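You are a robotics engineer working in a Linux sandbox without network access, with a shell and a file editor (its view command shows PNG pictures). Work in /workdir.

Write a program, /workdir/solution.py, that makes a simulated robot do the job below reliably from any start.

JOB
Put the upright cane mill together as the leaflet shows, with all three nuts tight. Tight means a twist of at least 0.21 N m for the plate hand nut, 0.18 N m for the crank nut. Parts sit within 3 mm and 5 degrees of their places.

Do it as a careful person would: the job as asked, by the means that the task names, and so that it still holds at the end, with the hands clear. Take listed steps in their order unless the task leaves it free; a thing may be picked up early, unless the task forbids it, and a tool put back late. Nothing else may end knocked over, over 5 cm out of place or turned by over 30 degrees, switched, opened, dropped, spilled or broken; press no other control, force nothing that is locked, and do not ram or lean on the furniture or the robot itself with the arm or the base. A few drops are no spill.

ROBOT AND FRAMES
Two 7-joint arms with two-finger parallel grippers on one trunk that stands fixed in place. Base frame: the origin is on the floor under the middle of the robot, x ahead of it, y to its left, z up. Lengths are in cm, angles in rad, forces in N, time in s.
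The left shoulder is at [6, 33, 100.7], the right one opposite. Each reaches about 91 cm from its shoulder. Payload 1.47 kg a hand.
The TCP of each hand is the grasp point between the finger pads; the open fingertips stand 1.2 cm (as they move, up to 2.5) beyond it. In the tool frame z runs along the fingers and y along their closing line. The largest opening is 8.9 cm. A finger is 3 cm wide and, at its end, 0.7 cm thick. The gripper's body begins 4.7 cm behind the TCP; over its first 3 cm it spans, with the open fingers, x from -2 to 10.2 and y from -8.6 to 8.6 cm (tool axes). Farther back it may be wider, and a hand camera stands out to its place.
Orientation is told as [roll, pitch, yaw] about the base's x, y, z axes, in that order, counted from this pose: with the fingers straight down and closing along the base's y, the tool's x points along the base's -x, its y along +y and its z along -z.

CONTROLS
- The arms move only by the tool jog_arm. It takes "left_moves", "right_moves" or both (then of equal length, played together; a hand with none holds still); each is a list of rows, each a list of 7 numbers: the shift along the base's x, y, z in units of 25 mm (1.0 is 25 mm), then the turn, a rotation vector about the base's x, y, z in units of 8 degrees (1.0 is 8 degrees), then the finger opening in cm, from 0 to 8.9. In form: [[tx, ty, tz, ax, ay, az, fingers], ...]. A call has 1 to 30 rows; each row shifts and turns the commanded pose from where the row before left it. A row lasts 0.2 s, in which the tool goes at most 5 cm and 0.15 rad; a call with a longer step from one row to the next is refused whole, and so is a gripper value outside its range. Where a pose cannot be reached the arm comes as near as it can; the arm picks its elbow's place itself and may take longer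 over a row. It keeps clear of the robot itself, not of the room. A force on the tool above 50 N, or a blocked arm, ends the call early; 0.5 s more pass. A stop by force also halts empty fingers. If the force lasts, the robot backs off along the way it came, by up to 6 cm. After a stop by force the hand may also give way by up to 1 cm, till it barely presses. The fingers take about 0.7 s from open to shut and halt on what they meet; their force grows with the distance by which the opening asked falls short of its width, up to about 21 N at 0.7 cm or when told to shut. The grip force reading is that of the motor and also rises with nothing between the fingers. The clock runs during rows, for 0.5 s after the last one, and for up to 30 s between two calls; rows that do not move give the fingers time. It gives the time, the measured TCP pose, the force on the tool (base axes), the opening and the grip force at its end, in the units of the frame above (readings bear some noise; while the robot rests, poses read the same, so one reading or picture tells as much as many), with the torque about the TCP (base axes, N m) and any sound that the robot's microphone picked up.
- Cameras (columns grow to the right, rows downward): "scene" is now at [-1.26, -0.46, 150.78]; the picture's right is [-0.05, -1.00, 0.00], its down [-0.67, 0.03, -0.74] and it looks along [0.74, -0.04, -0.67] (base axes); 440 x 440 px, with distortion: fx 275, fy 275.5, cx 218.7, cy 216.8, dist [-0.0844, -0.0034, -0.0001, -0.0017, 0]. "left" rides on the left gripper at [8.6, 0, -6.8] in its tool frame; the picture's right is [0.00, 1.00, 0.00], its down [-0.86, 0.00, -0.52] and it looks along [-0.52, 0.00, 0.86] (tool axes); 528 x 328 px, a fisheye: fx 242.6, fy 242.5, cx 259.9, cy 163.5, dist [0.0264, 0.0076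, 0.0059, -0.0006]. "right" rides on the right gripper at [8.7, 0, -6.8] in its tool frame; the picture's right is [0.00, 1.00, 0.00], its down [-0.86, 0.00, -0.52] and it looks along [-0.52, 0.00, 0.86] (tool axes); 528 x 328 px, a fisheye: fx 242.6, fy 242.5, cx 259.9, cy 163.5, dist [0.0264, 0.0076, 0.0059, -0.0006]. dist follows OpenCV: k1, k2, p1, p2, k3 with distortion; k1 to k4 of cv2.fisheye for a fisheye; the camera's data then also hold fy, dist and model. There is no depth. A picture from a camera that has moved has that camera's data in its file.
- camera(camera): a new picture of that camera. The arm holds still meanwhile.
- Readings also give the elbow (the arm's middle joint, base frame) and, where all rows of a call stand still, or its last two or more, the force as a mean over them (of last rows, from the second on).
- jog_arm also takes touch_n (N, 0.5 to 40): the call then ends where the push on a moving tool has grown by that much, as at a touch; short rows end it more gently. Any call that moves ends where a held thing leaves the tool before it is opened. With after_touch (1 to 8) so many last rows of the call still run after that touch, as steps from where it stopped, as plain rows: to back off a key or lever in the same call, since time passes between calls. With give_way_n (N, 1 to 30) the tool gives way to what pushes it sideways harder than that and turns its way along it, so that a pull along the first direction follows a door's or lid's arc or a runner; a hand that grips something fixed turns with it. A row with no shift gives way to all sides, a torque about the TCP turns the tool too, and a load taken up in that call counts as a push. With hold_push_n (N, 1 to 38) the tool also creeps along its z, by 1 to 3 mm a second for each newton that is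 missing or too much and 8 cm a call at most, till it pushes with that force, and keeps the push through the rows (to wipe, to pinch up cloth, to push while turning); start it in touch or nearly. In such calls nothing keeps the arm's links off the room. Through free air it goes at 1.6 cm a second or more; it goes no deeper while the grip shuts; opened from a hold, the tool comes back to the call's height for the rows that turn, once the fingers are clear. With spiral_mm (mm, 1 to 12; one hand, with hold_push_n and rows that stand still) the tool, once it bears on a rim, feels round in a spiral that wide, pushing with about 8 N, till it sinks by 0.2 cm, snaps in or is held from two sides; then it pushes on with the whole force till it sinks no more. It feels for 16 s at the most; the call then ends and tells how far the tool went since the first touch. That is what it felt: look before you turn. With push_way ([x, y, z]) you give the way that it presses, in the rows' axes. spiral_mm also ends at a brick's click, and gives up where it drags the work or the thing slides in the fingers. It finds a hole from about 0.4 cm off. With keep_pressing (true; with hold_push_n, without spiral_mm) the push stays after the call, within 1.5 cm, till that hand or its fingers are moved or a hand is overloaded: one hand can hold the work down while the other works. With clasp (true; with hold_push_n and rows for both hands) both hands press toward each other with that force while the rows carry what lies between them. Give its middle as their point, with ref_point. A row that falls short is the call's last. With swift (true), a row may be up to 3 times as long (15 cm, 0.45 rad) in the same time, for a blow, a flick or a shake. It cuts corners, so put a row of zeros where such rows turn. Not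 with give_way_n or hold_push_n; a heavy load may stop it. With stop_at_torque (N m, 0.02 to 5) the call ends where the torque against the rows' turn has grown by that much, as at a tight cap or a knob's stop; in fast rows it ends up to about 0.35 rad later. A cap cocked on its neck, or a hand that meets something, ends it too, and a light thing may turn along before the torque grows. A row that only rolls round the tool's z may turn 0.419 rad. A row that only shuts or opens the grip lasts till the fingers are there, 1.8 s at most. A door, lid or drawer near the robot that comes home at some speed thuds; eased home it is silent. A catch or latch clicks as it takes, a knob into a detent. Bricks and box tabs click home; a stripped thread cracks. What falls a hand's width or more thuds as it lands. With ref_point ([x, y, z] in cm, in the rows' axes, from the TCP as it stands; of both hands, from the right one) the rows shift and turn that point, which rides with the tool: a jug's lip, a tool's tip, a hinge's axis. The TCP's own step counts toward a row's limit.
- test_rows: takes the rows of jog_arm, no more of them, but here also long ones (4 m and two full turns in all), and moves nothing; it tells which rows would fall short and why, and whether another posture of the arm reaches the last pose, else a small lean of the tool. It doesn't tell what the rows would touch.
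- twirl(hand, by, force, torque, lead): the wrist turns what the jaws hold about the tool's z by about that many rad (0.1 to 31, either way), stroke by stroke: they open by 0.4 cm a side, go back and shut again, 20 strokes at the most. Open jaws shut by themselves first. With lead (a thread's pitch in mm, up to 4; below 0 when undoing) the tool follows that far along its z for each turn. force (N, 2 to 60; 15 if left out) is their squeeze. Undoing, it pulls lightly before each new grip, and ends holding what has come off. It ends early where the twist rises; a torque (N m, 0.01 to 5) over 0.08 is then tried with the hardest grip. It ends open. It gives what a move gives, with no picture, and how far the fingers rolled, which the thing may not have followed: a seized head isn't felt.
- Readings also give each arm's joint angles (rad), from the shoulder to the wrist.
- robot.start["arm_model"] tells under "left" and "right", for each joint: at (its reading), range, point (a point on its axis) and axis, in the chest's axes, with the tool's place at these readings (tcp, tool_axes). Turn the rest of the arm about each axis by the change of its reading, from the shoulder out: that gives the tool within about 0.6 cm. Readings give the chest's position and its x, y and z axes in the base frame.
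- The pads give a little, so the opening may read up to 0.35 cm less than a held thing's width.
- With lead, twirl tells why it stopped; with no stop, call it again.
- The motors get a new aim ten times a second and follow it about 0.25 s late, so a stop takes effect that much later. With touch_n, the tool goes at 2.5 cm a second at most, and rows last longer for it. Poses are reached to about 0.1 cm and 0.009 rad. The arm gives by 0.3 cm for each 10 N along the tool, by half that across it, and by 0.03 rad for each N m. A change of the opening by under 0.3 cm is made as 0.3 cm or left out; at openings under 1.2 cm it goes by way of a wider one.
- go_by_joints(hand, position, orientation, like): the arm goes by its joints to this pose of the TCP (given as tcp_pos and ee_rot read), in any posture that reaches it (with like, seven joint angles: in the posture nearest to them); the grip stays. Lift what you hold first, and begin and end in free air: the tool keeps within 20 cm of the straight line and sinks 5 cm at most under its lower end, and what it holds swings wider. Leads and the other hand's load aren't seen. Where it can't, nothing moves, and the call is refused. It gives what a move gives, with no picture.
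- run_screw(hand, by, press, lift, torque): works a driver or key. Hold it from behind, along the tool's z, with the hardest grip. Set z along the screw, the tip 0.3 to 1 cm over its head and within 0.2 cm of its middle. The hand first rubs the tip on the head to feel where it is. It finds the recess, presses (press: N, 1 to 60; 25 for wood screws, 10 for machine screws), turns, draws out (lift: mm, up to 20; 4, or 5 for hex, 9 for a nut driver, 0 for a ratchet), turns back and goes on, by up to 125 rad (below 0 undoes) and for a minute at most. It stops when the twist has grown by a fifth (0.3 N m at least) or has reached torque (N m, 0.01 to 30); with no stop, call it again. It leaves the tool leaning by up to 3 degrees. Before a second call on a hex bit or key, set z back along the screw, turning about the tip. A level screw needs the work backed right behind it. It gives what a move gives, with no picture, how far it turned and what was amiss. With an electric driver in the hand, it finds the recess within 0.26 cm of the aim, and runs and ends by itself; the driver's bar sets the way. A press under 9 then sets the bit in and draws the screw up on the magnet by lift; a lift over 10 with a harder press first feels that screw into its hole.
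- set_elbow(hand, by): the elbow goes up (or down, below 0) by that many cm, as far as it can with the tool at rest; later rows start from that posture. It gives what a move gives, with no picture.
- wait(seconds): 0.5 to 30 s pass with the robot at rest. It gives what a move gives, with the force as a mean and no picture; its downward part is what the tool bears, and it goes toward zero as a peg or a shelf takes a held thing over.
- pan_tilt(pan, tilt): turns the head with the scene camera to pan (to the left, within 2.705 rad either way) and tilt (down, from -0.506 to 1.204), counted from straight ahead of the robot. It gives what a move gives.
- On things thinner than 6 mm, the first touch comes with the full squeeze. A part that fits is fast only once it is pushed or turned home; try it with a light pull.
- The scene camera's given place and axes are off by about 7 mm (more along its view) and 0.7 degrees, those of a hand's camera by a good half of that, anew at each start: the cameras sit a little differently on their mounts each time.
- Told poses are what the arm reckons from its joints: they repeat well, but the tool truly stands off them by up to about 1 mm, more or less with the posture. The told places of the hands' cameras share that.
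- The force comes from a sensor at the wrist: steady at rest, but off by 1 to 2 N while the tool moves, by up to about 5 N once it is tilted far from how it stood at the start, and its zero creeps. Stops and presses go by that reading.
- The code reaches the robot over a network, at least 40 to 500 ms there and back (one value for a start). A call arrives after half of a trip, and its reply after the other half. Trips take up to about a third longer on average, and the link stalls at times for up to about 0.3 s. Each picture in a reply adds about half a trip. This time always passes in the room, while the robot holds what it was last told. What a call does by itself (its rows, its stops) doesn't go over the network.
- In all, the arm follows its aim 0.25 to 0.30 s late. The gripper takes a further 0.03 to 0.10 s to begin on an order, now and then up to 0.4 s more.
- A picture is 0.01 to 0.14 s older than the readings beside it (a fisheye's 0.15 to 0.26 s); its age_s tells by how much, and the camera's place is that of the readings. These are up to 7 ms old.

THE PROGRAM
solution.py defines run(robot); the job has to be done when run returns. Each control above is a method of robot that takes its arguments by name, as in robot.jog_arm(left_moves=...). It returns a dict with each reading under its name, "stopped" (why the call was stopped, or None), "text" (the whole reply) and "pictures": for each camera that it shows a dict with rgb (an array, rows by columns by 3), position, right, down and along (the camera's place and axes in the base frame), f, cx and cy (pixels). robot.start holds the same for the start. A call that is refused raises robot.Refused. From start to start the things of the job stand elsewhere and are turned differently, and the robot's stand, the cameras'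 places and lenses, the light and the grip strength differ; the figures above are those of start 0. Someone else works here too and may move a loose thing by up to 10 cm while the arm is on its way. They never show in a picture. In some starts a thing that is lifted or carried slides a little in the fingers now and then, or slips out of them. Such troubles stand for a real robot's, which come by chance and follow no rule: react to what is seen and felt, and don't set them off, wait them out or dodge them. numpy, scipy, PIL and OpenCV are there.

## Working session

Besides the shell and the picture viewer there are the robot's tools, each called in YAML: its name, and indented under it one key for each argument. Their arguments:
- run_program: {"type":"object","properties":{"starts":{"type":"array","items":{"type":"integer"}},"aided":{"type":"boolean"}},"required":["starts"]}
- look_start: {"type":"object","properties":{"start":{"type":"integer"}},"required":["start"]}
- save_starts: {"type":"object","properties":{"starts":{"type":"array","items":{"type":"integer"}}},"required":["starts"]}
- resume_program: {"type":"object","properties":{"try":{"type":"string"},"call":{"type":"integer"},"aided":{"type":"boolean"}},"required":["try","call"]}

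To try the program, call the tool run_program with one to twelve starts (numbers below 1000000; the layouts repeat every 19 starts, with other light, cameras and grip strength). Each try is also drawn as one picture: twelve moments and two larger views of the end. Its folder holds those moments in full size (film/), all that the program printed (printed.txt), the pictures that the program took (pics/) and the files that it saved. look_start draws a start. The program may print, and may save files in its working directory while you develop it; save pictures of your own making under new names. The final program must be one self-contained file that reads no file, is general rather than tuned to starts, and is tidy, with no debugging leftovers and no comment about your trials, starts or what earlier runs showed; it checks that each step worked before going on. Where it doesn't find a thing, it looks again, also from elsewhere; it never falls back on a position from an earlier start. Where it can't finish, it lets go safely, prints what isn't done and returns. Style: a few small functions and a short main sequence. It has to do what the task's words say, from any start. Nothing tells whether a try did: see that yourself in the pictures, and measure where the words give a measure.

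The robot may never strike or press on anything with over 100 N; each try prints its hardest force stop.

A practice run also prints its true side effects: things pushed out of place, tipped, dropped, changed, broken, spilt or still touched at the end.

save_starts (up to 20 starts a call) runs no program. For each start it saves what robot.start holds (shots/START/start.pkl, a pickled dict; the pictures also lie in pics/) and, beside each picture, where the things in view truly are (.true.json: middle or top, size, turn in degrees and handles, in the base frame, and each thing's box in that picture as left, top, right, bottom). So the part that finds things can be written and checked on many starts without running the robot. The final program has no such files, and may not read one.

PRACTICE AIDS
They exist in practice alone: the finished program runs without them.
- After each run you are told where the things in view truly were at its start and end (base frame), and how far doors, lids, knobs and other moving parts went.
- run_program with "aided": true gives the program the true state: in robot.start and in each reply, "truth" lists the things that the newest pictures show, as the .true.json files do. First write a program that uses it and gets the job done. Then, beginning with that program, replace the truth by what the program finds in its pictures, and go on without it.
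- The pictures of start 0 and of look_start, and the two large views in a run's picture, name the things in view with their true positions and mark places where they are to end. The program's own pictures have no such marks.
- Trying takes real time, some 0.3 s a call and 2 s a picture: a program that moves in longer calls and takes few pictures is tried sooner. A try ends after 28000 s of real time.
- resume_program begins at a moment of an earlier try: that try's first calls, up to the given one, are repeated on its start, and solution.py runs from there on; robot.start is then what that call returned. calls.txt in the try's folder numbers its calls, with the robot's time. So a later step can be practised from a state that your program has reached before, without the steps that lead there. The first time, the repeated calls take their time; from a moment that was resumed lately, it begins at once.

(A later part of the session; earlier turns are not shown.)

run_program:
  starts: [61,63,64,68,71,73,76,80,81,72]
  aided: true

```text
start 61: the program ran to its end; ended at 1152 s after 503 calls; force stops 0; side effects: none; picture: runs/039_start61/film.png
truly, at the start (base frame, cm): brass bush middle [54.4, -14.8, 75.1], turned -118.0 degrees; brass bush middle [54.5, -25.3, 75.1], turned -127.0 degrees; brass bush middle [56.2, -35.2, 75.1], turned -87.0 degrees; brass bush middle [59.9, -12.7, 75.1], turned -83.0 degrees; brass bush middle [61.4, -27.4, 75.1], turned -92.0 degrees; brass bush middle [61.0, -33.2, 75.1], turned -80.0 degrees; driving roller middle [71.0, 37.5, 81.7], turned -90.0 degrees; side roller middle [71.0, 29.0, 79.9], turned -90.0 degrees; side roller middle [71.0, 20.5, 79.9], turned -90.0 degrees; cane guide middle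 [71.1, 14.2, 78.6], turned -90.0 degrees; spacer sleeve middle [52.2, -45.9, 78.0], turned -94.0 degrees; spacer sleeve middle [70.9, -35.6, 78.0], turned -101.0 degrees; mill top plate middle [58.3, 24.5, 75.5], turned -92.0 degrees; mill crank middle [76.7, -31.3, 76.7], turned -83.0 degrees; plate hand nut middle [70.4, -19.4, 74.9], turned -63.0 degrees; plate hand nut middle [71.1, -29.2, 74.9], turned -111.0 degrees
truly, at the end (base frame, cm): brass bush middle [54.4, -14.8, 75.1], turned -118.0 degrees; brass bush middle [55.6, 1.0, 75.1], turned -147.0 degrees; brass bush middle [70.7, -3.0, 77.3], turned -86.0 degrees; brass bush middle [59.9, -12.7, 75.1], turned -83.0 degrees; brass bush middle [65.2, -5.3, 78.5], turned -167.0 degrees; brass bush middle [61.0, -33.2, 75.1], turned -80.0 degrees; driving roller middle [71.0, 37.5, 81.7], turned -90.0 degrees; side roller middle [71.0, 29.0, 79.9], turned -90.0 degrees; side roller middle [71.0, 20.5, 79.9], turned -90.0 degrees; cane guide middle [71.1, 14.2, 78.6], turned -90.0 degrees; spacer sleeve middle [52.2, -45.9, 78.0], turned -94.0 degrees; spacer sleeve middle [70.9, -35.6, 78.0], turned -101.0 degrees; mill top plate middle [58.3, 24.5, 75.5], turned -92.0 degrees; mill crank middle [76.7, -31.3, 76.7], turned -83.0 degrees; plate hand nut middle [70.4, -19.4, 74.9], turned -63.0 degrees; plate hand nut middle [71.1, -29.2, 74.9], turned -111.0 degrees
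CRASH SystemError('stuck at 1 [(0, 1)]')

start 63: the program ran to its end; ended at 2577 s after 1187 calls; force stops 0; side effects: none; picture: runs/039_start63/film.png
truly, at the start (base frame, cm): brass bush middle [58.4, -16.1, 75.1], turned -80.0 degrees; brass bush middle [55.5, -23.7, 75.1], turned -108.0 degrees; brass bush middle [53.1, -36.8, 75.1], turned -75.0 degrees; brass bush middle [65.1, -19.5, 75.1], turned -98.0 degrees; brass bush middle [63.1, -25.1, 75.1], turned -108.0 degrees; brass bush middle [59.0, -37.4, 75.1], turned -77.0 degrees; driving roller middle [71.0, 37.5, 81.7], turned -90.0 degrees; side roller middle [71.0, 29.0, 79.9], turned -90.0 degrees; side roller middle [71.0, 20.5, 79.9], turned -90.0 degrees; cane guide middle [71.1, 14.2, 78.6], turned -90.0 degrees; spacer sleeve middle [53.0, -42.3, 78.0], turned -98.0 degrees; spacer sleeve middle [72.1, -42.9, 78.0], turned -94.0 degrees; mill top plate middle [58.9, 18.2, 75.5], turned -66.0 degrees; mill crank middle [82.7, -28.6, 76.7], turned -78.0 degrees; plate hand nut middle [82.6, -20.0, 74.9], turned -92.0 degrees; plate hand nut middle [74.2, -33.5, 74.9], turned -107.0 degrees
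truly, at the end (base frame, cm): brass bush middle [55.7, 0.9, 75.1], turned -127.0 degrees; brass bush middle [53.1, -36.8, 75.1], turned -75.0 degrees; brass bush middle [59.0, -37.4, 75.1], turned -77.0 degrees; driving roller middle [70.6, -3.0, 83.8], turned -90.0 degrees; side roller middle [67.4, -6.9, 82.0], turned -106.0 degrees; side roller middle [67.5, 0.9, 82.0], turned -100.0 degrees; cane guide middle [66.8, -3.0, 79.7], turned -90.0 degrees; spacer sleeve middle [70.0, -10.9, 81.4], turned 161.0 degrees; spacer sleeve middle [69.9, 4.8, 81.4], turned -8.0 degrees; mill top plate middle [58.9, 18.2, 75.5], turned -66.0 degrees; mill crank middle [82.7, -28.6, 76.7], turned -78.0 degrees; plate hand nut middle [82.6, -20.0, 74.9], turned -92.0 degrees; plate hand nut middle [74.2, -33.5, 74.9], turned -107.0 degrees; crank nut middle [58.1, -31.4, 74.9], turned -88.0 degrees
CRASH SystemError('fine [(0, 1), (1, 3),

start 64: the program ran to its end; ended at 1999 s after 980 calls; force stops 0; side effects: none; picture: runs/039_start64/film.png
truly, at the start (base frame, cm): brass bush middle [54.4, -18.3, 75.1], turned -109.0 degrees; brass bush middle [53.4, -29.8, 75.1], turned -89.0 degrees; brass bush middle [52.2, -36.8, 75.1], turned -85.0 degrees; brass bush middle [58.3, -24.1, 75.1], turned -64.0 degrees; brass bush middle [64.4, -23.6, 75.1], turned -124.0 degrees; brass bush middle [58.6, -35.1, 75.1], turned -108.0 degrees; driving roller middle [71.0, 37.5, 81.7], turned -90.0 degrees; side roller middle [71.0, 29.0, 79.9], turned -90.0 degrees; side roller middle [71.0, 20.5, 79.9], turned -90.0 degrees; cane guide middle [71.1, 14.2, 78.6], turned -90.0 degrees; spacer sleeve middle [52.6, -43.5, 78.0], turned -89.0 degrees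; spacer sleeve middle [64.2, -36.6, 78.0], turned -98.0 degrees; mill top plate middle [60.1, 24.9, 75.5], turned -99.0 degrees; mill crank middle [78.7, -27.7, 76.7], turned -106.0 degrees; plate hand nut middle [71.9, -20.0, 74.9], turned -87.0 degrees; plate hand nut middle [72.7, -27.9, 74.9], turned -105.0 degrees
truly, at the end (base frame, cm): brass bush middle [54.4, -18.3, 75.1], turned -109.0 degrees; brass bush middle [52.2, -36.8, 75.1], turned -85.0 degrees; brass bush middle [55.5, 0.9, 75.1], turned -91.0 degrees; driving roller middle [70.6, -3.0, 83.8], turned -90.0 degrees; side roller middle [67.4, -6.9, 82.0], turned -106.0 degrees; side roller middle [67.4, 0.8, 82.0], turned -99.0 degrees; cane guide middle [66.8, -3.0, 79.7], turned -90.0 degrees; spacer sleeve middle [69.9, 4.8, 81.4], turned -71.0 degrees; spacer sleeve middle [67.7, 4.6, 81.4], turned -98.0 degrees; mill top plate middle [60.1, 24.9, 75.5], turned -99.0 degrees; mill crank middle [78.7, -27.7, 76.7], turned -106.0 degrees; plate hand nut middle [71.9, -20.0, 74.9], turned -87.0 degrees; plate hand nut middle [72.7, -27.9, 74.9], turned -105.0 degrees; crank nut middle [70.2, -37.4, 74.9], turned -70.0 degrees; leaflet middle [92.5, 3.6, 87.3], turned -109.0 degrees
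CRASH SystemError('stuck at 8 [(0, 1), (

start 68: the program ran to its end; ended at 2835 s after 1130 calls; force stops 0; side effects: cm bush0 is still touched; picture: runs/039_start68/film.png
truly, at the start (base frame, cm): brass bush middle [60.9, -17.6, 75.1], turned -67.0 degrees; brass bush middle [55.4, -23.2, 75.1], turned -120.0 degrees; brass bush middle [55.3, -36.0, 75.1], turned -100.0 degrees; brass bush middle [60.2, -22.4, 75.1], turned -84.0 degrees; brass bush middle [55.8, -30.7, 75.1], turned -114.0 degrees; brass bush middle [61.2, -35.7, 75.1], turned -112.0 degrees; driving roller middle [71.0, 37.5, 81.7], turned -90.0 degrees; side roller middle [71.0, 29.0, 79.9], turned -90.0 degrees; side roller middle [71.0, 20.5, 79.9], turned -90.0 degrees; cane guide middle [71.1, 14.2, 78.6], turned -90.0 degrees; spacer sleeve middle [53.4, -42.5, 78.0], turned -83.0 degrees; spacer sleeve middle [72.3, -37.5, 78.0], turned -70.0 degrees; mill top plate middle [57.0, 20.3, 75.5], turned -84.0 degrees; mill crank middle [82.4, -16.7, 76.7], turned -65.0 degrees; plate hand nut middle [66.8, -21.5, 74.9], turned -69.0 degrees; plate hand nut middle [74.0, -31.7, 74.9], turned -96.0 degrees
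truly, at the end (base frame, cm): brass bush middle [71.1, -2.6, 87.9], turned -144.0 degrees; brass bush middle [68.9, -3.2, 87.6], turned -104.0 degrees; brass bush middle [60.3, -22.1, 75.1], turned -74.0 degrees; driving roller middle [70.9, -2.8, 83.9], turned -101.0 degrees; side roller middle [67.5, -6.8, 82.0], turned -99.0 degrees; side roller middle [67.5, 0.8, 82.0], turned -81.0 degrees; cane guide middle [66.7, -3.0, 79.7], turned -90.0 degrees; spacer sleeve middle [70.0, -10.8, 81.4], turned 132.0 degrees; spacer sleeve middle [70.0, 4.8, 81.4], turned -58.0 degrees; mill top plate middle [68.9, -3.0, 86.9], turned -90.0 degrees; mill crank middle [82.4, -16.7, 76.7], turned -65.0 degrees; plate hand nut middle [66.8, -21.5, 74.9], turned -69.0 degrees; plate hand nut middle [74.0, -31.7, 74.9], turned -96.0 degrees; crank nut middle [82.1, -37.5, 74.9], turned -75.0 degrees; leaflet middle [100.5, 10.2, 87.3], turned -83.0 degrees
CRASH SystemError('stuck at 10 [(7, 1),

start 71: the program ran to its end; ended at 2120 s after 914 calls; force stops 0; side effects: cm bush0 on the floor; picture: runs/039_start71/film.png
truly, at the start (base frame, cm): brass bush middle [61.6, -18.1, 75.1], turned -106.0 degrees; brass bush middle [56.3, -27.2, 75.1], turned -101.0 degrees; brass bush middle [58.2, -33.5, 75.1], turned -80.0 degrees; brass bush middle [53.2, -14.2, 75.1], turned -99.0 degrees; brass bush middle [61.0, -24.4, 75.1], turned -90.0 degrees; brass bush middle [63.7, -32.9, 75.1], turned -93.0 degrees; driving roller middle [71.0, 37.5, 81.7], turned -90.0 degrees; side roller middle [71.0, 29.0, 79.9], turned -90.0 degrees; side roller middle [71.0, 20.5, 79.9], turned -90.0 degrees; cane guide middle [71.1, 14.2, 78.6], turned -90.0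 degrees; spacer sleeve middle [60.1, -47.1, 78.0], turned -122.0 degrees; spacer sleeve middle [69.6, -45.3, 78.0], turned -125.0 degrees; mill top plate middle [57.4, 25.8, 75.5], turned -92.0 degrees; mill crank middle [83.3, -26.8, 76.7], turned -90.0 degrees; plate hand nut middle [58.8, -12.8, 74.9], turned -101.0 degrees; plate hand nut middle [76.9, -26.3, 74.9], turned -105.0 degrees
truly, at the end (base frame, cm): brass bush middle [10.4, -42.4, 1.1], turned -40.0 degrees; brass bush middle [70.7, -3.0, 86.3], turned -77.0 degrees; brass bush middle [67.5, -6.8, 86.3], turned -20.0 degrees; driving roller middle [70.6, -3.0, 83.8], turned -90.0 degrees; side roller middle [67.5, -6.8, 82.0], turned -106.0 degrees; side roller middle [67.5, 0.9, 82.0], turned -101.0 degrees; cane guide middle [66.7, -3.0, 79.7], turned -90.0 degrees; spacer sleeve middle [70.0, -10.8, 81.4], turned -92.0 degrees; spacer sleeve middle [70.0, 4.9, 81.4], turned -102.0 degrees; mill top plate middle [69.0, -3.0, 86.9], turned -90.0 degrees; mill crank middle [83.3, -26.8, 76.7], turned -90.0 degrees; plate hand nut middle [58.8, -12.8, 74.9], turned -101.0 degrees; plate hand nut middle [76.9, -26.3, 74.9], turned -105.0 degrees; crank nut middle [70.7, -35.9, 74.9], turned -114.0 degrees; leaflet middle [89.9, 2.8, 87.3], turned -78.0 degrees
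CRASH SystemError('stuck at 12 [(11, 1)]

start 73: the program ran to its end; ended at 2133 s after 1053 calls; force stops 0; side effects: none; picture: runs/039_start73/film.png
truly, at the start (base frame, cm): brass bush middle [61.7, -16.2, 75.1], turned -63.0 degrees; brass bush middle [57.6, -28.4, 75.1], turned -69.0 degrees; brass bush middle [54.9, -35.5, 75.1], turned -96.0 degrees; brass bush middle [53.5, -21.1, 75.1], turned -117.0 degrees; brass bush middle [63.4, -23.9, 75.1], turned -109.0 degrees; brass bush middle [64.4, -30.8, 75.1], turned -109.0 degrees; driving roller middle [71.0, 37.5, 81.7], turned -90.0 degrees; side roller middle [71.0, 29.0, 79.9], turned -90.0 degrees; side roller middle [71.0, 20.5, 79.9], turned -90.0 degrees; cane guide middle [71.1, 14.2, 78.6], turned -90.0 degrees; spacer sleeve middle [69.1, -38.2, 78.0], turned -124.0 degrees; spacer sleeve middle [72.8, -45.3, 78.0], turned -119.0 degrees; mill top plate middle [58.2, 26.8, 75.5], turned -70.0 degrees; mill crank middle [85.5, -25.3, 76.7], turned -104.0 degrees; plate hand nut middle [71.8, -20.7, 74.9], turned -57.0 degrees; plate hand nut middle [76.1, -30.7, 74.9], turned -91.0 degrees
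truly, at the end (base frame, cm): brass bush middle [65.9, 0.4, 87.5], turned -65.0 degrees; brass bush middle [67.4, -6.8, 86.3], turned -36.0 degrees; brass bush middle [70.6, -3.0, 86.3], turned 158.0 degrees; driving roller middle [70.7, -3.0, 83.8], turned -88.0 degrees; side roller middle [67.4, -6.7, 82.0], turned -110.0 degrees; side roller middle [67.4, 0.8, 82.0], turned -98.0 degrees; cane guide middle [66.8, -3.0, 79.7], turned -90.0 degrees; spacer sleeve middle [70.0, 4.8, 81.4], turned -101.0 degrees; spacer sleeve middle [70.0, -10.8, 81.4], turned -89.0 degrees; mill top plate middle [68.9, -3.0, 86.9], turned -90.0 degrees; mill crank middle [85.5, -25.3, 76.7], turned -104.0 degrees; plate hand nut middle [71.8, -20.7, 74.9], turned -57.0 degrees; plate hand nut middle [76.1, -30.7, 74.9], turned -91.0 degrees; crank nut middle [61.1, -35.6, 74.9], turned -85.0 degrees; leaflet middle [95.1, 7.8, 87.3], turned -92.0 degrees
CRASH SystemError('stuck at 12 [(10, 2),

start 76: the program ran to its end; ended at 1357 s after 695 calls; force stops 0; side effects: cm side0 is still touched; picture: runs/039_start76/film.png
truly, at the start (base frame, cm): brass bush middle [52.9, -11.2, 75.1], turned -80.0 degrees; brass bush middle [52.3, -24.3, 75.1], turned -90.0 degrees; brass bush middle [53.7, -32.9, 75.1], turned -89.0 degrees; brass bush middle [70.2, -18.2, 75.1], turned -93.0 degrees; brass bush middle [61.0, -20.8, 75.1], turned -92.0 degrees; brass bush middle [64.7, -31.9, 75.1], turned -90.0 degrees; driving roller middle [71.0, 37.5, 81.7], turned -90.0 degrees; side roller middle [71.0, 29.0, 79.9], turned -90.0 degrees; side roller middle [71.0, 20.5, 79.9], turned -90.0 degrees; cane guide middle [71.1, 14.2, 78.6], turned -90.0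 degrees; spacer sleeve middle [66.0, -46.6, 78.0], turned -72.0 degrees; spacer sleeve middle [72.2, -33.9, 78.0], turned -100.0 degrees; mill top plate middle [60.7, 27.4, 75.5], turned -92.0 degrees; mill crank middle [77.0, -21.6, 76.7], turned -121.0 degrees; plate hand nut middle [58.1, -14.2, 74.9], turned -68.0 degrees; plate hand nut middle [67.5, -25.1, 74.9], turned -121.0 degrees
truly, at the end (base frame, cm): brass bush middle [70.6, -2.9, 77.3], turned -109.0 degrees; brass bush middle [56.0, 0.7, 75.1], turned -20.0 degrees; brass bush middle [70.2, -18.2, 75.1], turned -93.0 degrees; brass bush middle [67.4, -6.8, 77.3], turned -126.0 degrees; brass bush middle [62.1, -40.7, 75.1], turned -88.0 degrees; driving roller middle [70.7, -2.9, 83.8], turned -90.0 degrees; side roller middle [67.4, -6.8, 81.9], turned -103.0 degrees; side roller middle [67.4, 0.8, 82.0], turned -97.0 degrees; cane guide middle [66.8, -3.0, 79.7], turned -90.0 degrees; spacer sleeve middle [77.7, -13.3, 75.0], turned -137.0 degrees; spacer sleeve middle [69.9, 4.8, 81.4], turned -91.0 degrees; mill top plate middle [60.7, 27.4, 75.5], turned -92.0 degrees; mill crank middle [77.0, -21.6, 76.7], turned -121.0 degrees; plate hand nut middle [58.1, -14.2, 74.9], turned -68.0 degrees; plate hand nut middle [67.5, -25.1, 74.9], turned -121.0 degrees; crank nut middle [59.0, -35.1, 74.9], turned -117.0 degrees
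CRASH SystemError('stuck at 8 [(0, 2), (

start 80: the program ran to its end; ended at 1861 s after 829 calls; force stops 0; side effects: cm bush0 is still touched; picture: runs/039_start80/film.png
truly, at the start (base frame, cm): brass bush middle [54.4, -14.8, 75.1], turned -118.0 degrees; brass bush middle [54.5, -25.3, 75.1], turned -127.0 degrees; brass bush middle [56.2, -35.2, 75.1], turned -87.0 degrees; brass bush middle [59.9, -12.7, 75.1], turned -83.0 degrees; brass bush middle [61.4, -27.4, 75.1], turned -92.0 degrees; brass bush middle [61.0, -33.2, 75.1], turned -80.0 degrees; driving roller middle [71.0, 37.5, 81.7], turned -90.0 degrees; side roller middle [71.0, 29.0, 79.9], turned -90.0 degrees; side roller middle [71.0, 20.5, 79.9], turned -90.0 degrees; cane guide middle [71.1, 14.2, 78.6], turned -90.0 degrees; spacer sleeve middle [52.2, -45.9, 78.0], turned -94.0 degrees; spacer sleeve middle [70.9, -35.6, 78.0], turned -101.0 degrees; mill top plate middle [58.3, 24.5, 75.5], turned -92.0 degrees; mill crank middle [76.7, -31.3, 76.7], turned -83.0 degrees; plate hand nut middle [70.4, -19.4, 74.9], turned -63.0 degrees; plate hand nut middle [71.1, -29.2, 74.9], turned -111.0 degrees
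truly, at the end (base frame, cm): brass bush middle [71.0, -3.0, 88.1], turned 162.0 degrees; brass bush middle [59.9, -12.7, 75.1], turned -83.0 degrees; brass bush middle [68.5, -2.9, 87.7], turned -90.0 degrees; driving roller middle [70.8, -3.0, 83.9], turned -105.0 degrees; side roller middle [67.4, -6.7, 82.0], turned -100.0 degrees; side roller middle [67.5, 0.9, 82.0], turned -87.0 degrees; cane guide middle [66.8, -3.0, 79.7], turned -90.0 degrees; spacer sleeve middle [70.0, -10.8, 81.4], turned -76.0 degrees; spacer sleeve middle [70.0, 4.8, 81.4], turned -86.0 degrees; mill top plate middle [68.8, -3.0, 86.9], turned -90.0 degrees; mill crank middle [76.7, -31.3, 76.7], turned -83.0 degrees; plate hand nut middle [70.4, -19.4, 74.9], turned -63.0 degrees; plate hand nut middle [71.1, -29.2, 74.9], turned -111.0 degrees; crank nut middle [81.4, -35.2, 74.9], turned -87.0 degrees; leaflet middle [87.8, 2.8, 87.3], turned -96.0 degrees
CRASH SystemError('stuck at 10 [(0, 1)]'

start 81: the program ran to its end; ended at 1712 s after 855 calls; force stops 0; side effects: cm bush3 on the floor; picture: runs/039_start81/film.png
truly, at the start (base frame, cm): brass bush middle [57.0, -9.8, 75.1], turned -117.0 degrees; brass bush middle [51.9, -30.1, 75.1], turned -90.0 degrees; brass bush middle [56.6, -26.2, 75.1], turned -92.0 degrees; brass bush middle [62.7, -23.1, 75.1], turned -95.0 degrees; brass bush middle [58.7, -18.0, 75.1], turned -68.0 degrees; brass bush middle [64.0, -31.7, 75.1], turned -66.0 degrees; driving roller middle [71.0, 37.5, 81.7], turned -90.0 degrees; side roller middle [71.0, 29.0, 79.9], turned -90.0 degrees; side roller middle [71.0, 20.5, 79.9], turned -90.0 degrees; cane guide middle [71.1, 14.2, 78.6], turned -90.0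 degrees; spacer sleeve middle [58.1, -41.3, 78.0], turned -101.0 degrees; spacer sleeve middle [56.7, -32.8, 78.0], turned -64.0 degrees; mill top plate middle [56.7, 20.2, 75.5], turned -90.0 degrees; mill crank middle [75.3, -26.9, 76.7], turned -81.0 degrees; plate hand nut middle [70.6, -18.3, 74.9], turned -90.0 degrees; plate hand nut middle [69.3, -25.5, 74.9], turned -122.0 degrees
truly, at the end (base frame, cm): brass bush middle [70.7, -3.0, 86.3], turned -113.0 degrees; brass bush middle [20.1, 17.4, 1.1], turned -79.0 degrees; brass bush middle [67.4, -6.8, 86.3], turned 12.0 degrees; driving roller middle [70.6, -3.0, 83.8], turned -90.0 degrees; side roller middle [67.3, -6.8, 82.0], turned -106.0 degrees; side roller middle [67.5, 0.9, 82.0], turned -99.0 degrees; cane guide middle [66.8, -3.0, 79.7], turned -90.0 degrees; spacer sleeve middle [70.0, -10.8, 81.4], turned -90.0 degrees; spacer sleeve middle [70.0, 4.9, 81.4], turned -54.0 degrees; mill top plate middle [69.0, -3.0, 86.9], turned -90.0 degrees; mill crank middle [75.3, -26.9, 76.7], turned -81.0 degrees; plate hand nut middle [70.6, -18.3, 74.9], turned -90.0 degrees; plate hand nut middle [69.3, -25.5, 74.9], turned -122.0 degrees; crank nut middle [72.9, -40.5, 74.9], turned -104.0 degrees; leaflet middle [91.6, -11.4, 87.3], turned -81.0 degrees
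CRASH SystemError('stuck at 12 [(10, 1),

start 72: the program ran to its end; ended at 1934 s after 797 calls; force stops 0; side effects: none; picture: runs/039_start72/film.png
truly, at the start (base frame, cm): brass bush middle [52.8, -12.7, 75.1], turned -90.0 degrees; brass bush middle [57.4, -22.8, 75.1], turned -80.0 degrees; brass bush middle [53.3, -33.2, 75.1], turned -111.0 degrees; brass bush middle [60.6, -13.5, 75.1], turned -72.0 degrees; brass bush middle [62.5, -21.8, 75.1], turned -65.0 degrees; brass bush middle [62.2, -35.3, 75.1], turned -54.0 degrees; driving roller middle [71.0, 37.5, 81.7], turned -90.0 degrees; side roller middle [71.0, 29.0, 79.9], turned -90.0 degrees; side roller middle [71.0, 20.5, 79.9], turned -90.0 degrees; cane guide middle [71.1, 14.2, 78.6], turned -90.0 degrees; spacer sleeve middle [52.4, -44.3, 78.0], turned -84.0 degrees; spacer sleeve middle [70.1, -40.9, 78.0], turned -121.0 degrees; mill top plate middle [59.3, 21.5, 75.5], turned -110.0 degrees; mill crank middle [80.3, -29.2, 76.7], turned -71.0 degrees; plate hand nut middle [70.8, -19.0, 74.9], turned -91.0 degrees; plate hand nut middle [71.6, -29.9, 74.9], turned -118.0 degrees
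truly, at the end (base frame, cm): brass bush middle [52.8, -12.7, 75.1], turned -90.0 degrees; brass bush middle [68.3, -10.8, 78.7], turned 141.0 degrees; brass bush middle [60.8, -1.1, 75.1], turned -25.0 degrees; driving roller middle [70.6, -3.0, 83.8], turned -90.0 degrees; side roller middle [67.4, -6.8, 82.0], turned -105.0 degrees; side roller middle [67.5, 0.8, 82.0], turned -100.0 degrees; cane guide middle [66.8, -3.0, 79.7], turned -90.0 degrees; spacer sleeve middle [69.9, 4.8, 81.4], turned -69.0 degrees; spacer sleeve middle [70.1, -10.8, 83.3], turned 41.0 degrees; mill top plate middle [59.3, 21.5, 75.5], turned -110.0 degrees; mill crank middle [80.3, -29.2, 76.7], turned -71.0 degrees; plate hand nut middle [70.8, -19.0, 74.9], turned -91.0 degrees; plate hand nut middle [71.6, -29.9, 74.9], turned -118.0 degrees; crank nut middle [63.4, -29.7, 74.9], turned -103.0 degrees
CRASH SystemError('fine [(0, 1), (1, 1),
```

```bash
cd /workdir && ls && wc -l src/*.py && cat final.sh build.sh
```

```text
__pycache__
build.sh
camlib.py
dev
drops.py
final.sh
kin.py
lg.sh
lg2.sh
m.png
m2.png
mkres.py
mont.py
o.txt
pics
rec.sh
runs
shots
solution.py
src
start0
summ.py
tr.sh
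027 lessons: refusals were the parked other hand (park at +-42 now, 028 ok); far nut needs waypoint pulled in (over()); finger hid crank arm; bush can wedge after spiral (move back to nominal). 50 N stop in 027_49 crank-nut return stroke not reproduced (029), cause unknown.
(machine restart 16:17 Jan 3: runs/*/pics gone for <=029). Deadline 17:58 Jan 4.
030: crash in dev logger (print override), fixed
031: dev crank topple (exp_fallc, resume 027_start29@744): recovery gave up; analysing
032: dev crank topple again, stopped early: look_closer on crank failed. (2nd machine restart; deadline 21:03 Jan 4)
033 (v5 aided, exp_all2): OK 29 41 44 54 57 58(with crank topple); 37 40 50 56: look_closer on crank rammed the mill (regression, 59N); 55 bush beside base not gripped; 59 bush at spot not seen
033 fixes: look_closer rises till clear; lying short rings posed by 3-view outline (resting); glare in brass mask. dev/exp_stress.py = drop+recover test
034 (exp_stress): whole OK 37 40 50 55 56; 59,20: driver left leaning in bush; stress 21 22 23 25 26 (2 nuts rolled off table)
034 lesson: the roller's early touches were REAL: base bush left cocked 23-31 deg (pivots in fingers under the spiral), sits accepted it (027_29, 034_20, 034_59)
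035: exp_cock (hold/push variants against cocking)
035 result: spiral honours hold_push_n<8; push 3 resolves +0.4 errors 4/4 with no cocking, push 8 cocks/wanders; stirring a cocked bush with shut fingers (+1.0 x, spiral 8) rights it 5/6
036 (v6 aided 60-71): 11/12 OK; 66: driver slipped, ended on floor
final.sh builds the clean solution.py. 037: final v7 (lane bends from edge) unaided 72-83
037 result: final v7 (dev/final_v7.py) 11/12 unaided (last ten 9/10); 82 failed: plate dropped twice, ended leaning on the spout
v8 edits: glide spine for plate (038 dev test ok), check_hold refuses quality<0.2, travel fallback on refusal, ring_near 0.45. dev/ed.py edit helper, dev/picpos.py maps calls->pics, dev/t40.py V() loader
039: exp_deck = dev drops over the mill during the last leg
   90 src/1_head.py
  330 src/2_vision.py
  229 src/3_hand.py
  319 src/4_handling.py
  255 src/5_steps.py
 1223 total
#!/bin/sh
cd /workdir; cat src/*.py | grep -vE '^ *(log|truth)\(' > solution.py; python3 -m py_compile solution.py; awk 'length>120{print FILENAME": "FNR": too long"}' solution.py; grep -nE '\b(truth|CODE)\b|[^.]log\(' solution.py; python3 -m pyflakes solution.py 2>/dev/null; wc -l solution.py
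#!/bin/sh
cd /workdir; cat src/*.py dev/devtail.py dev/resume.py ${1:-dev/exp.py} > solution.py; python3 -m py_compile solution.py
```

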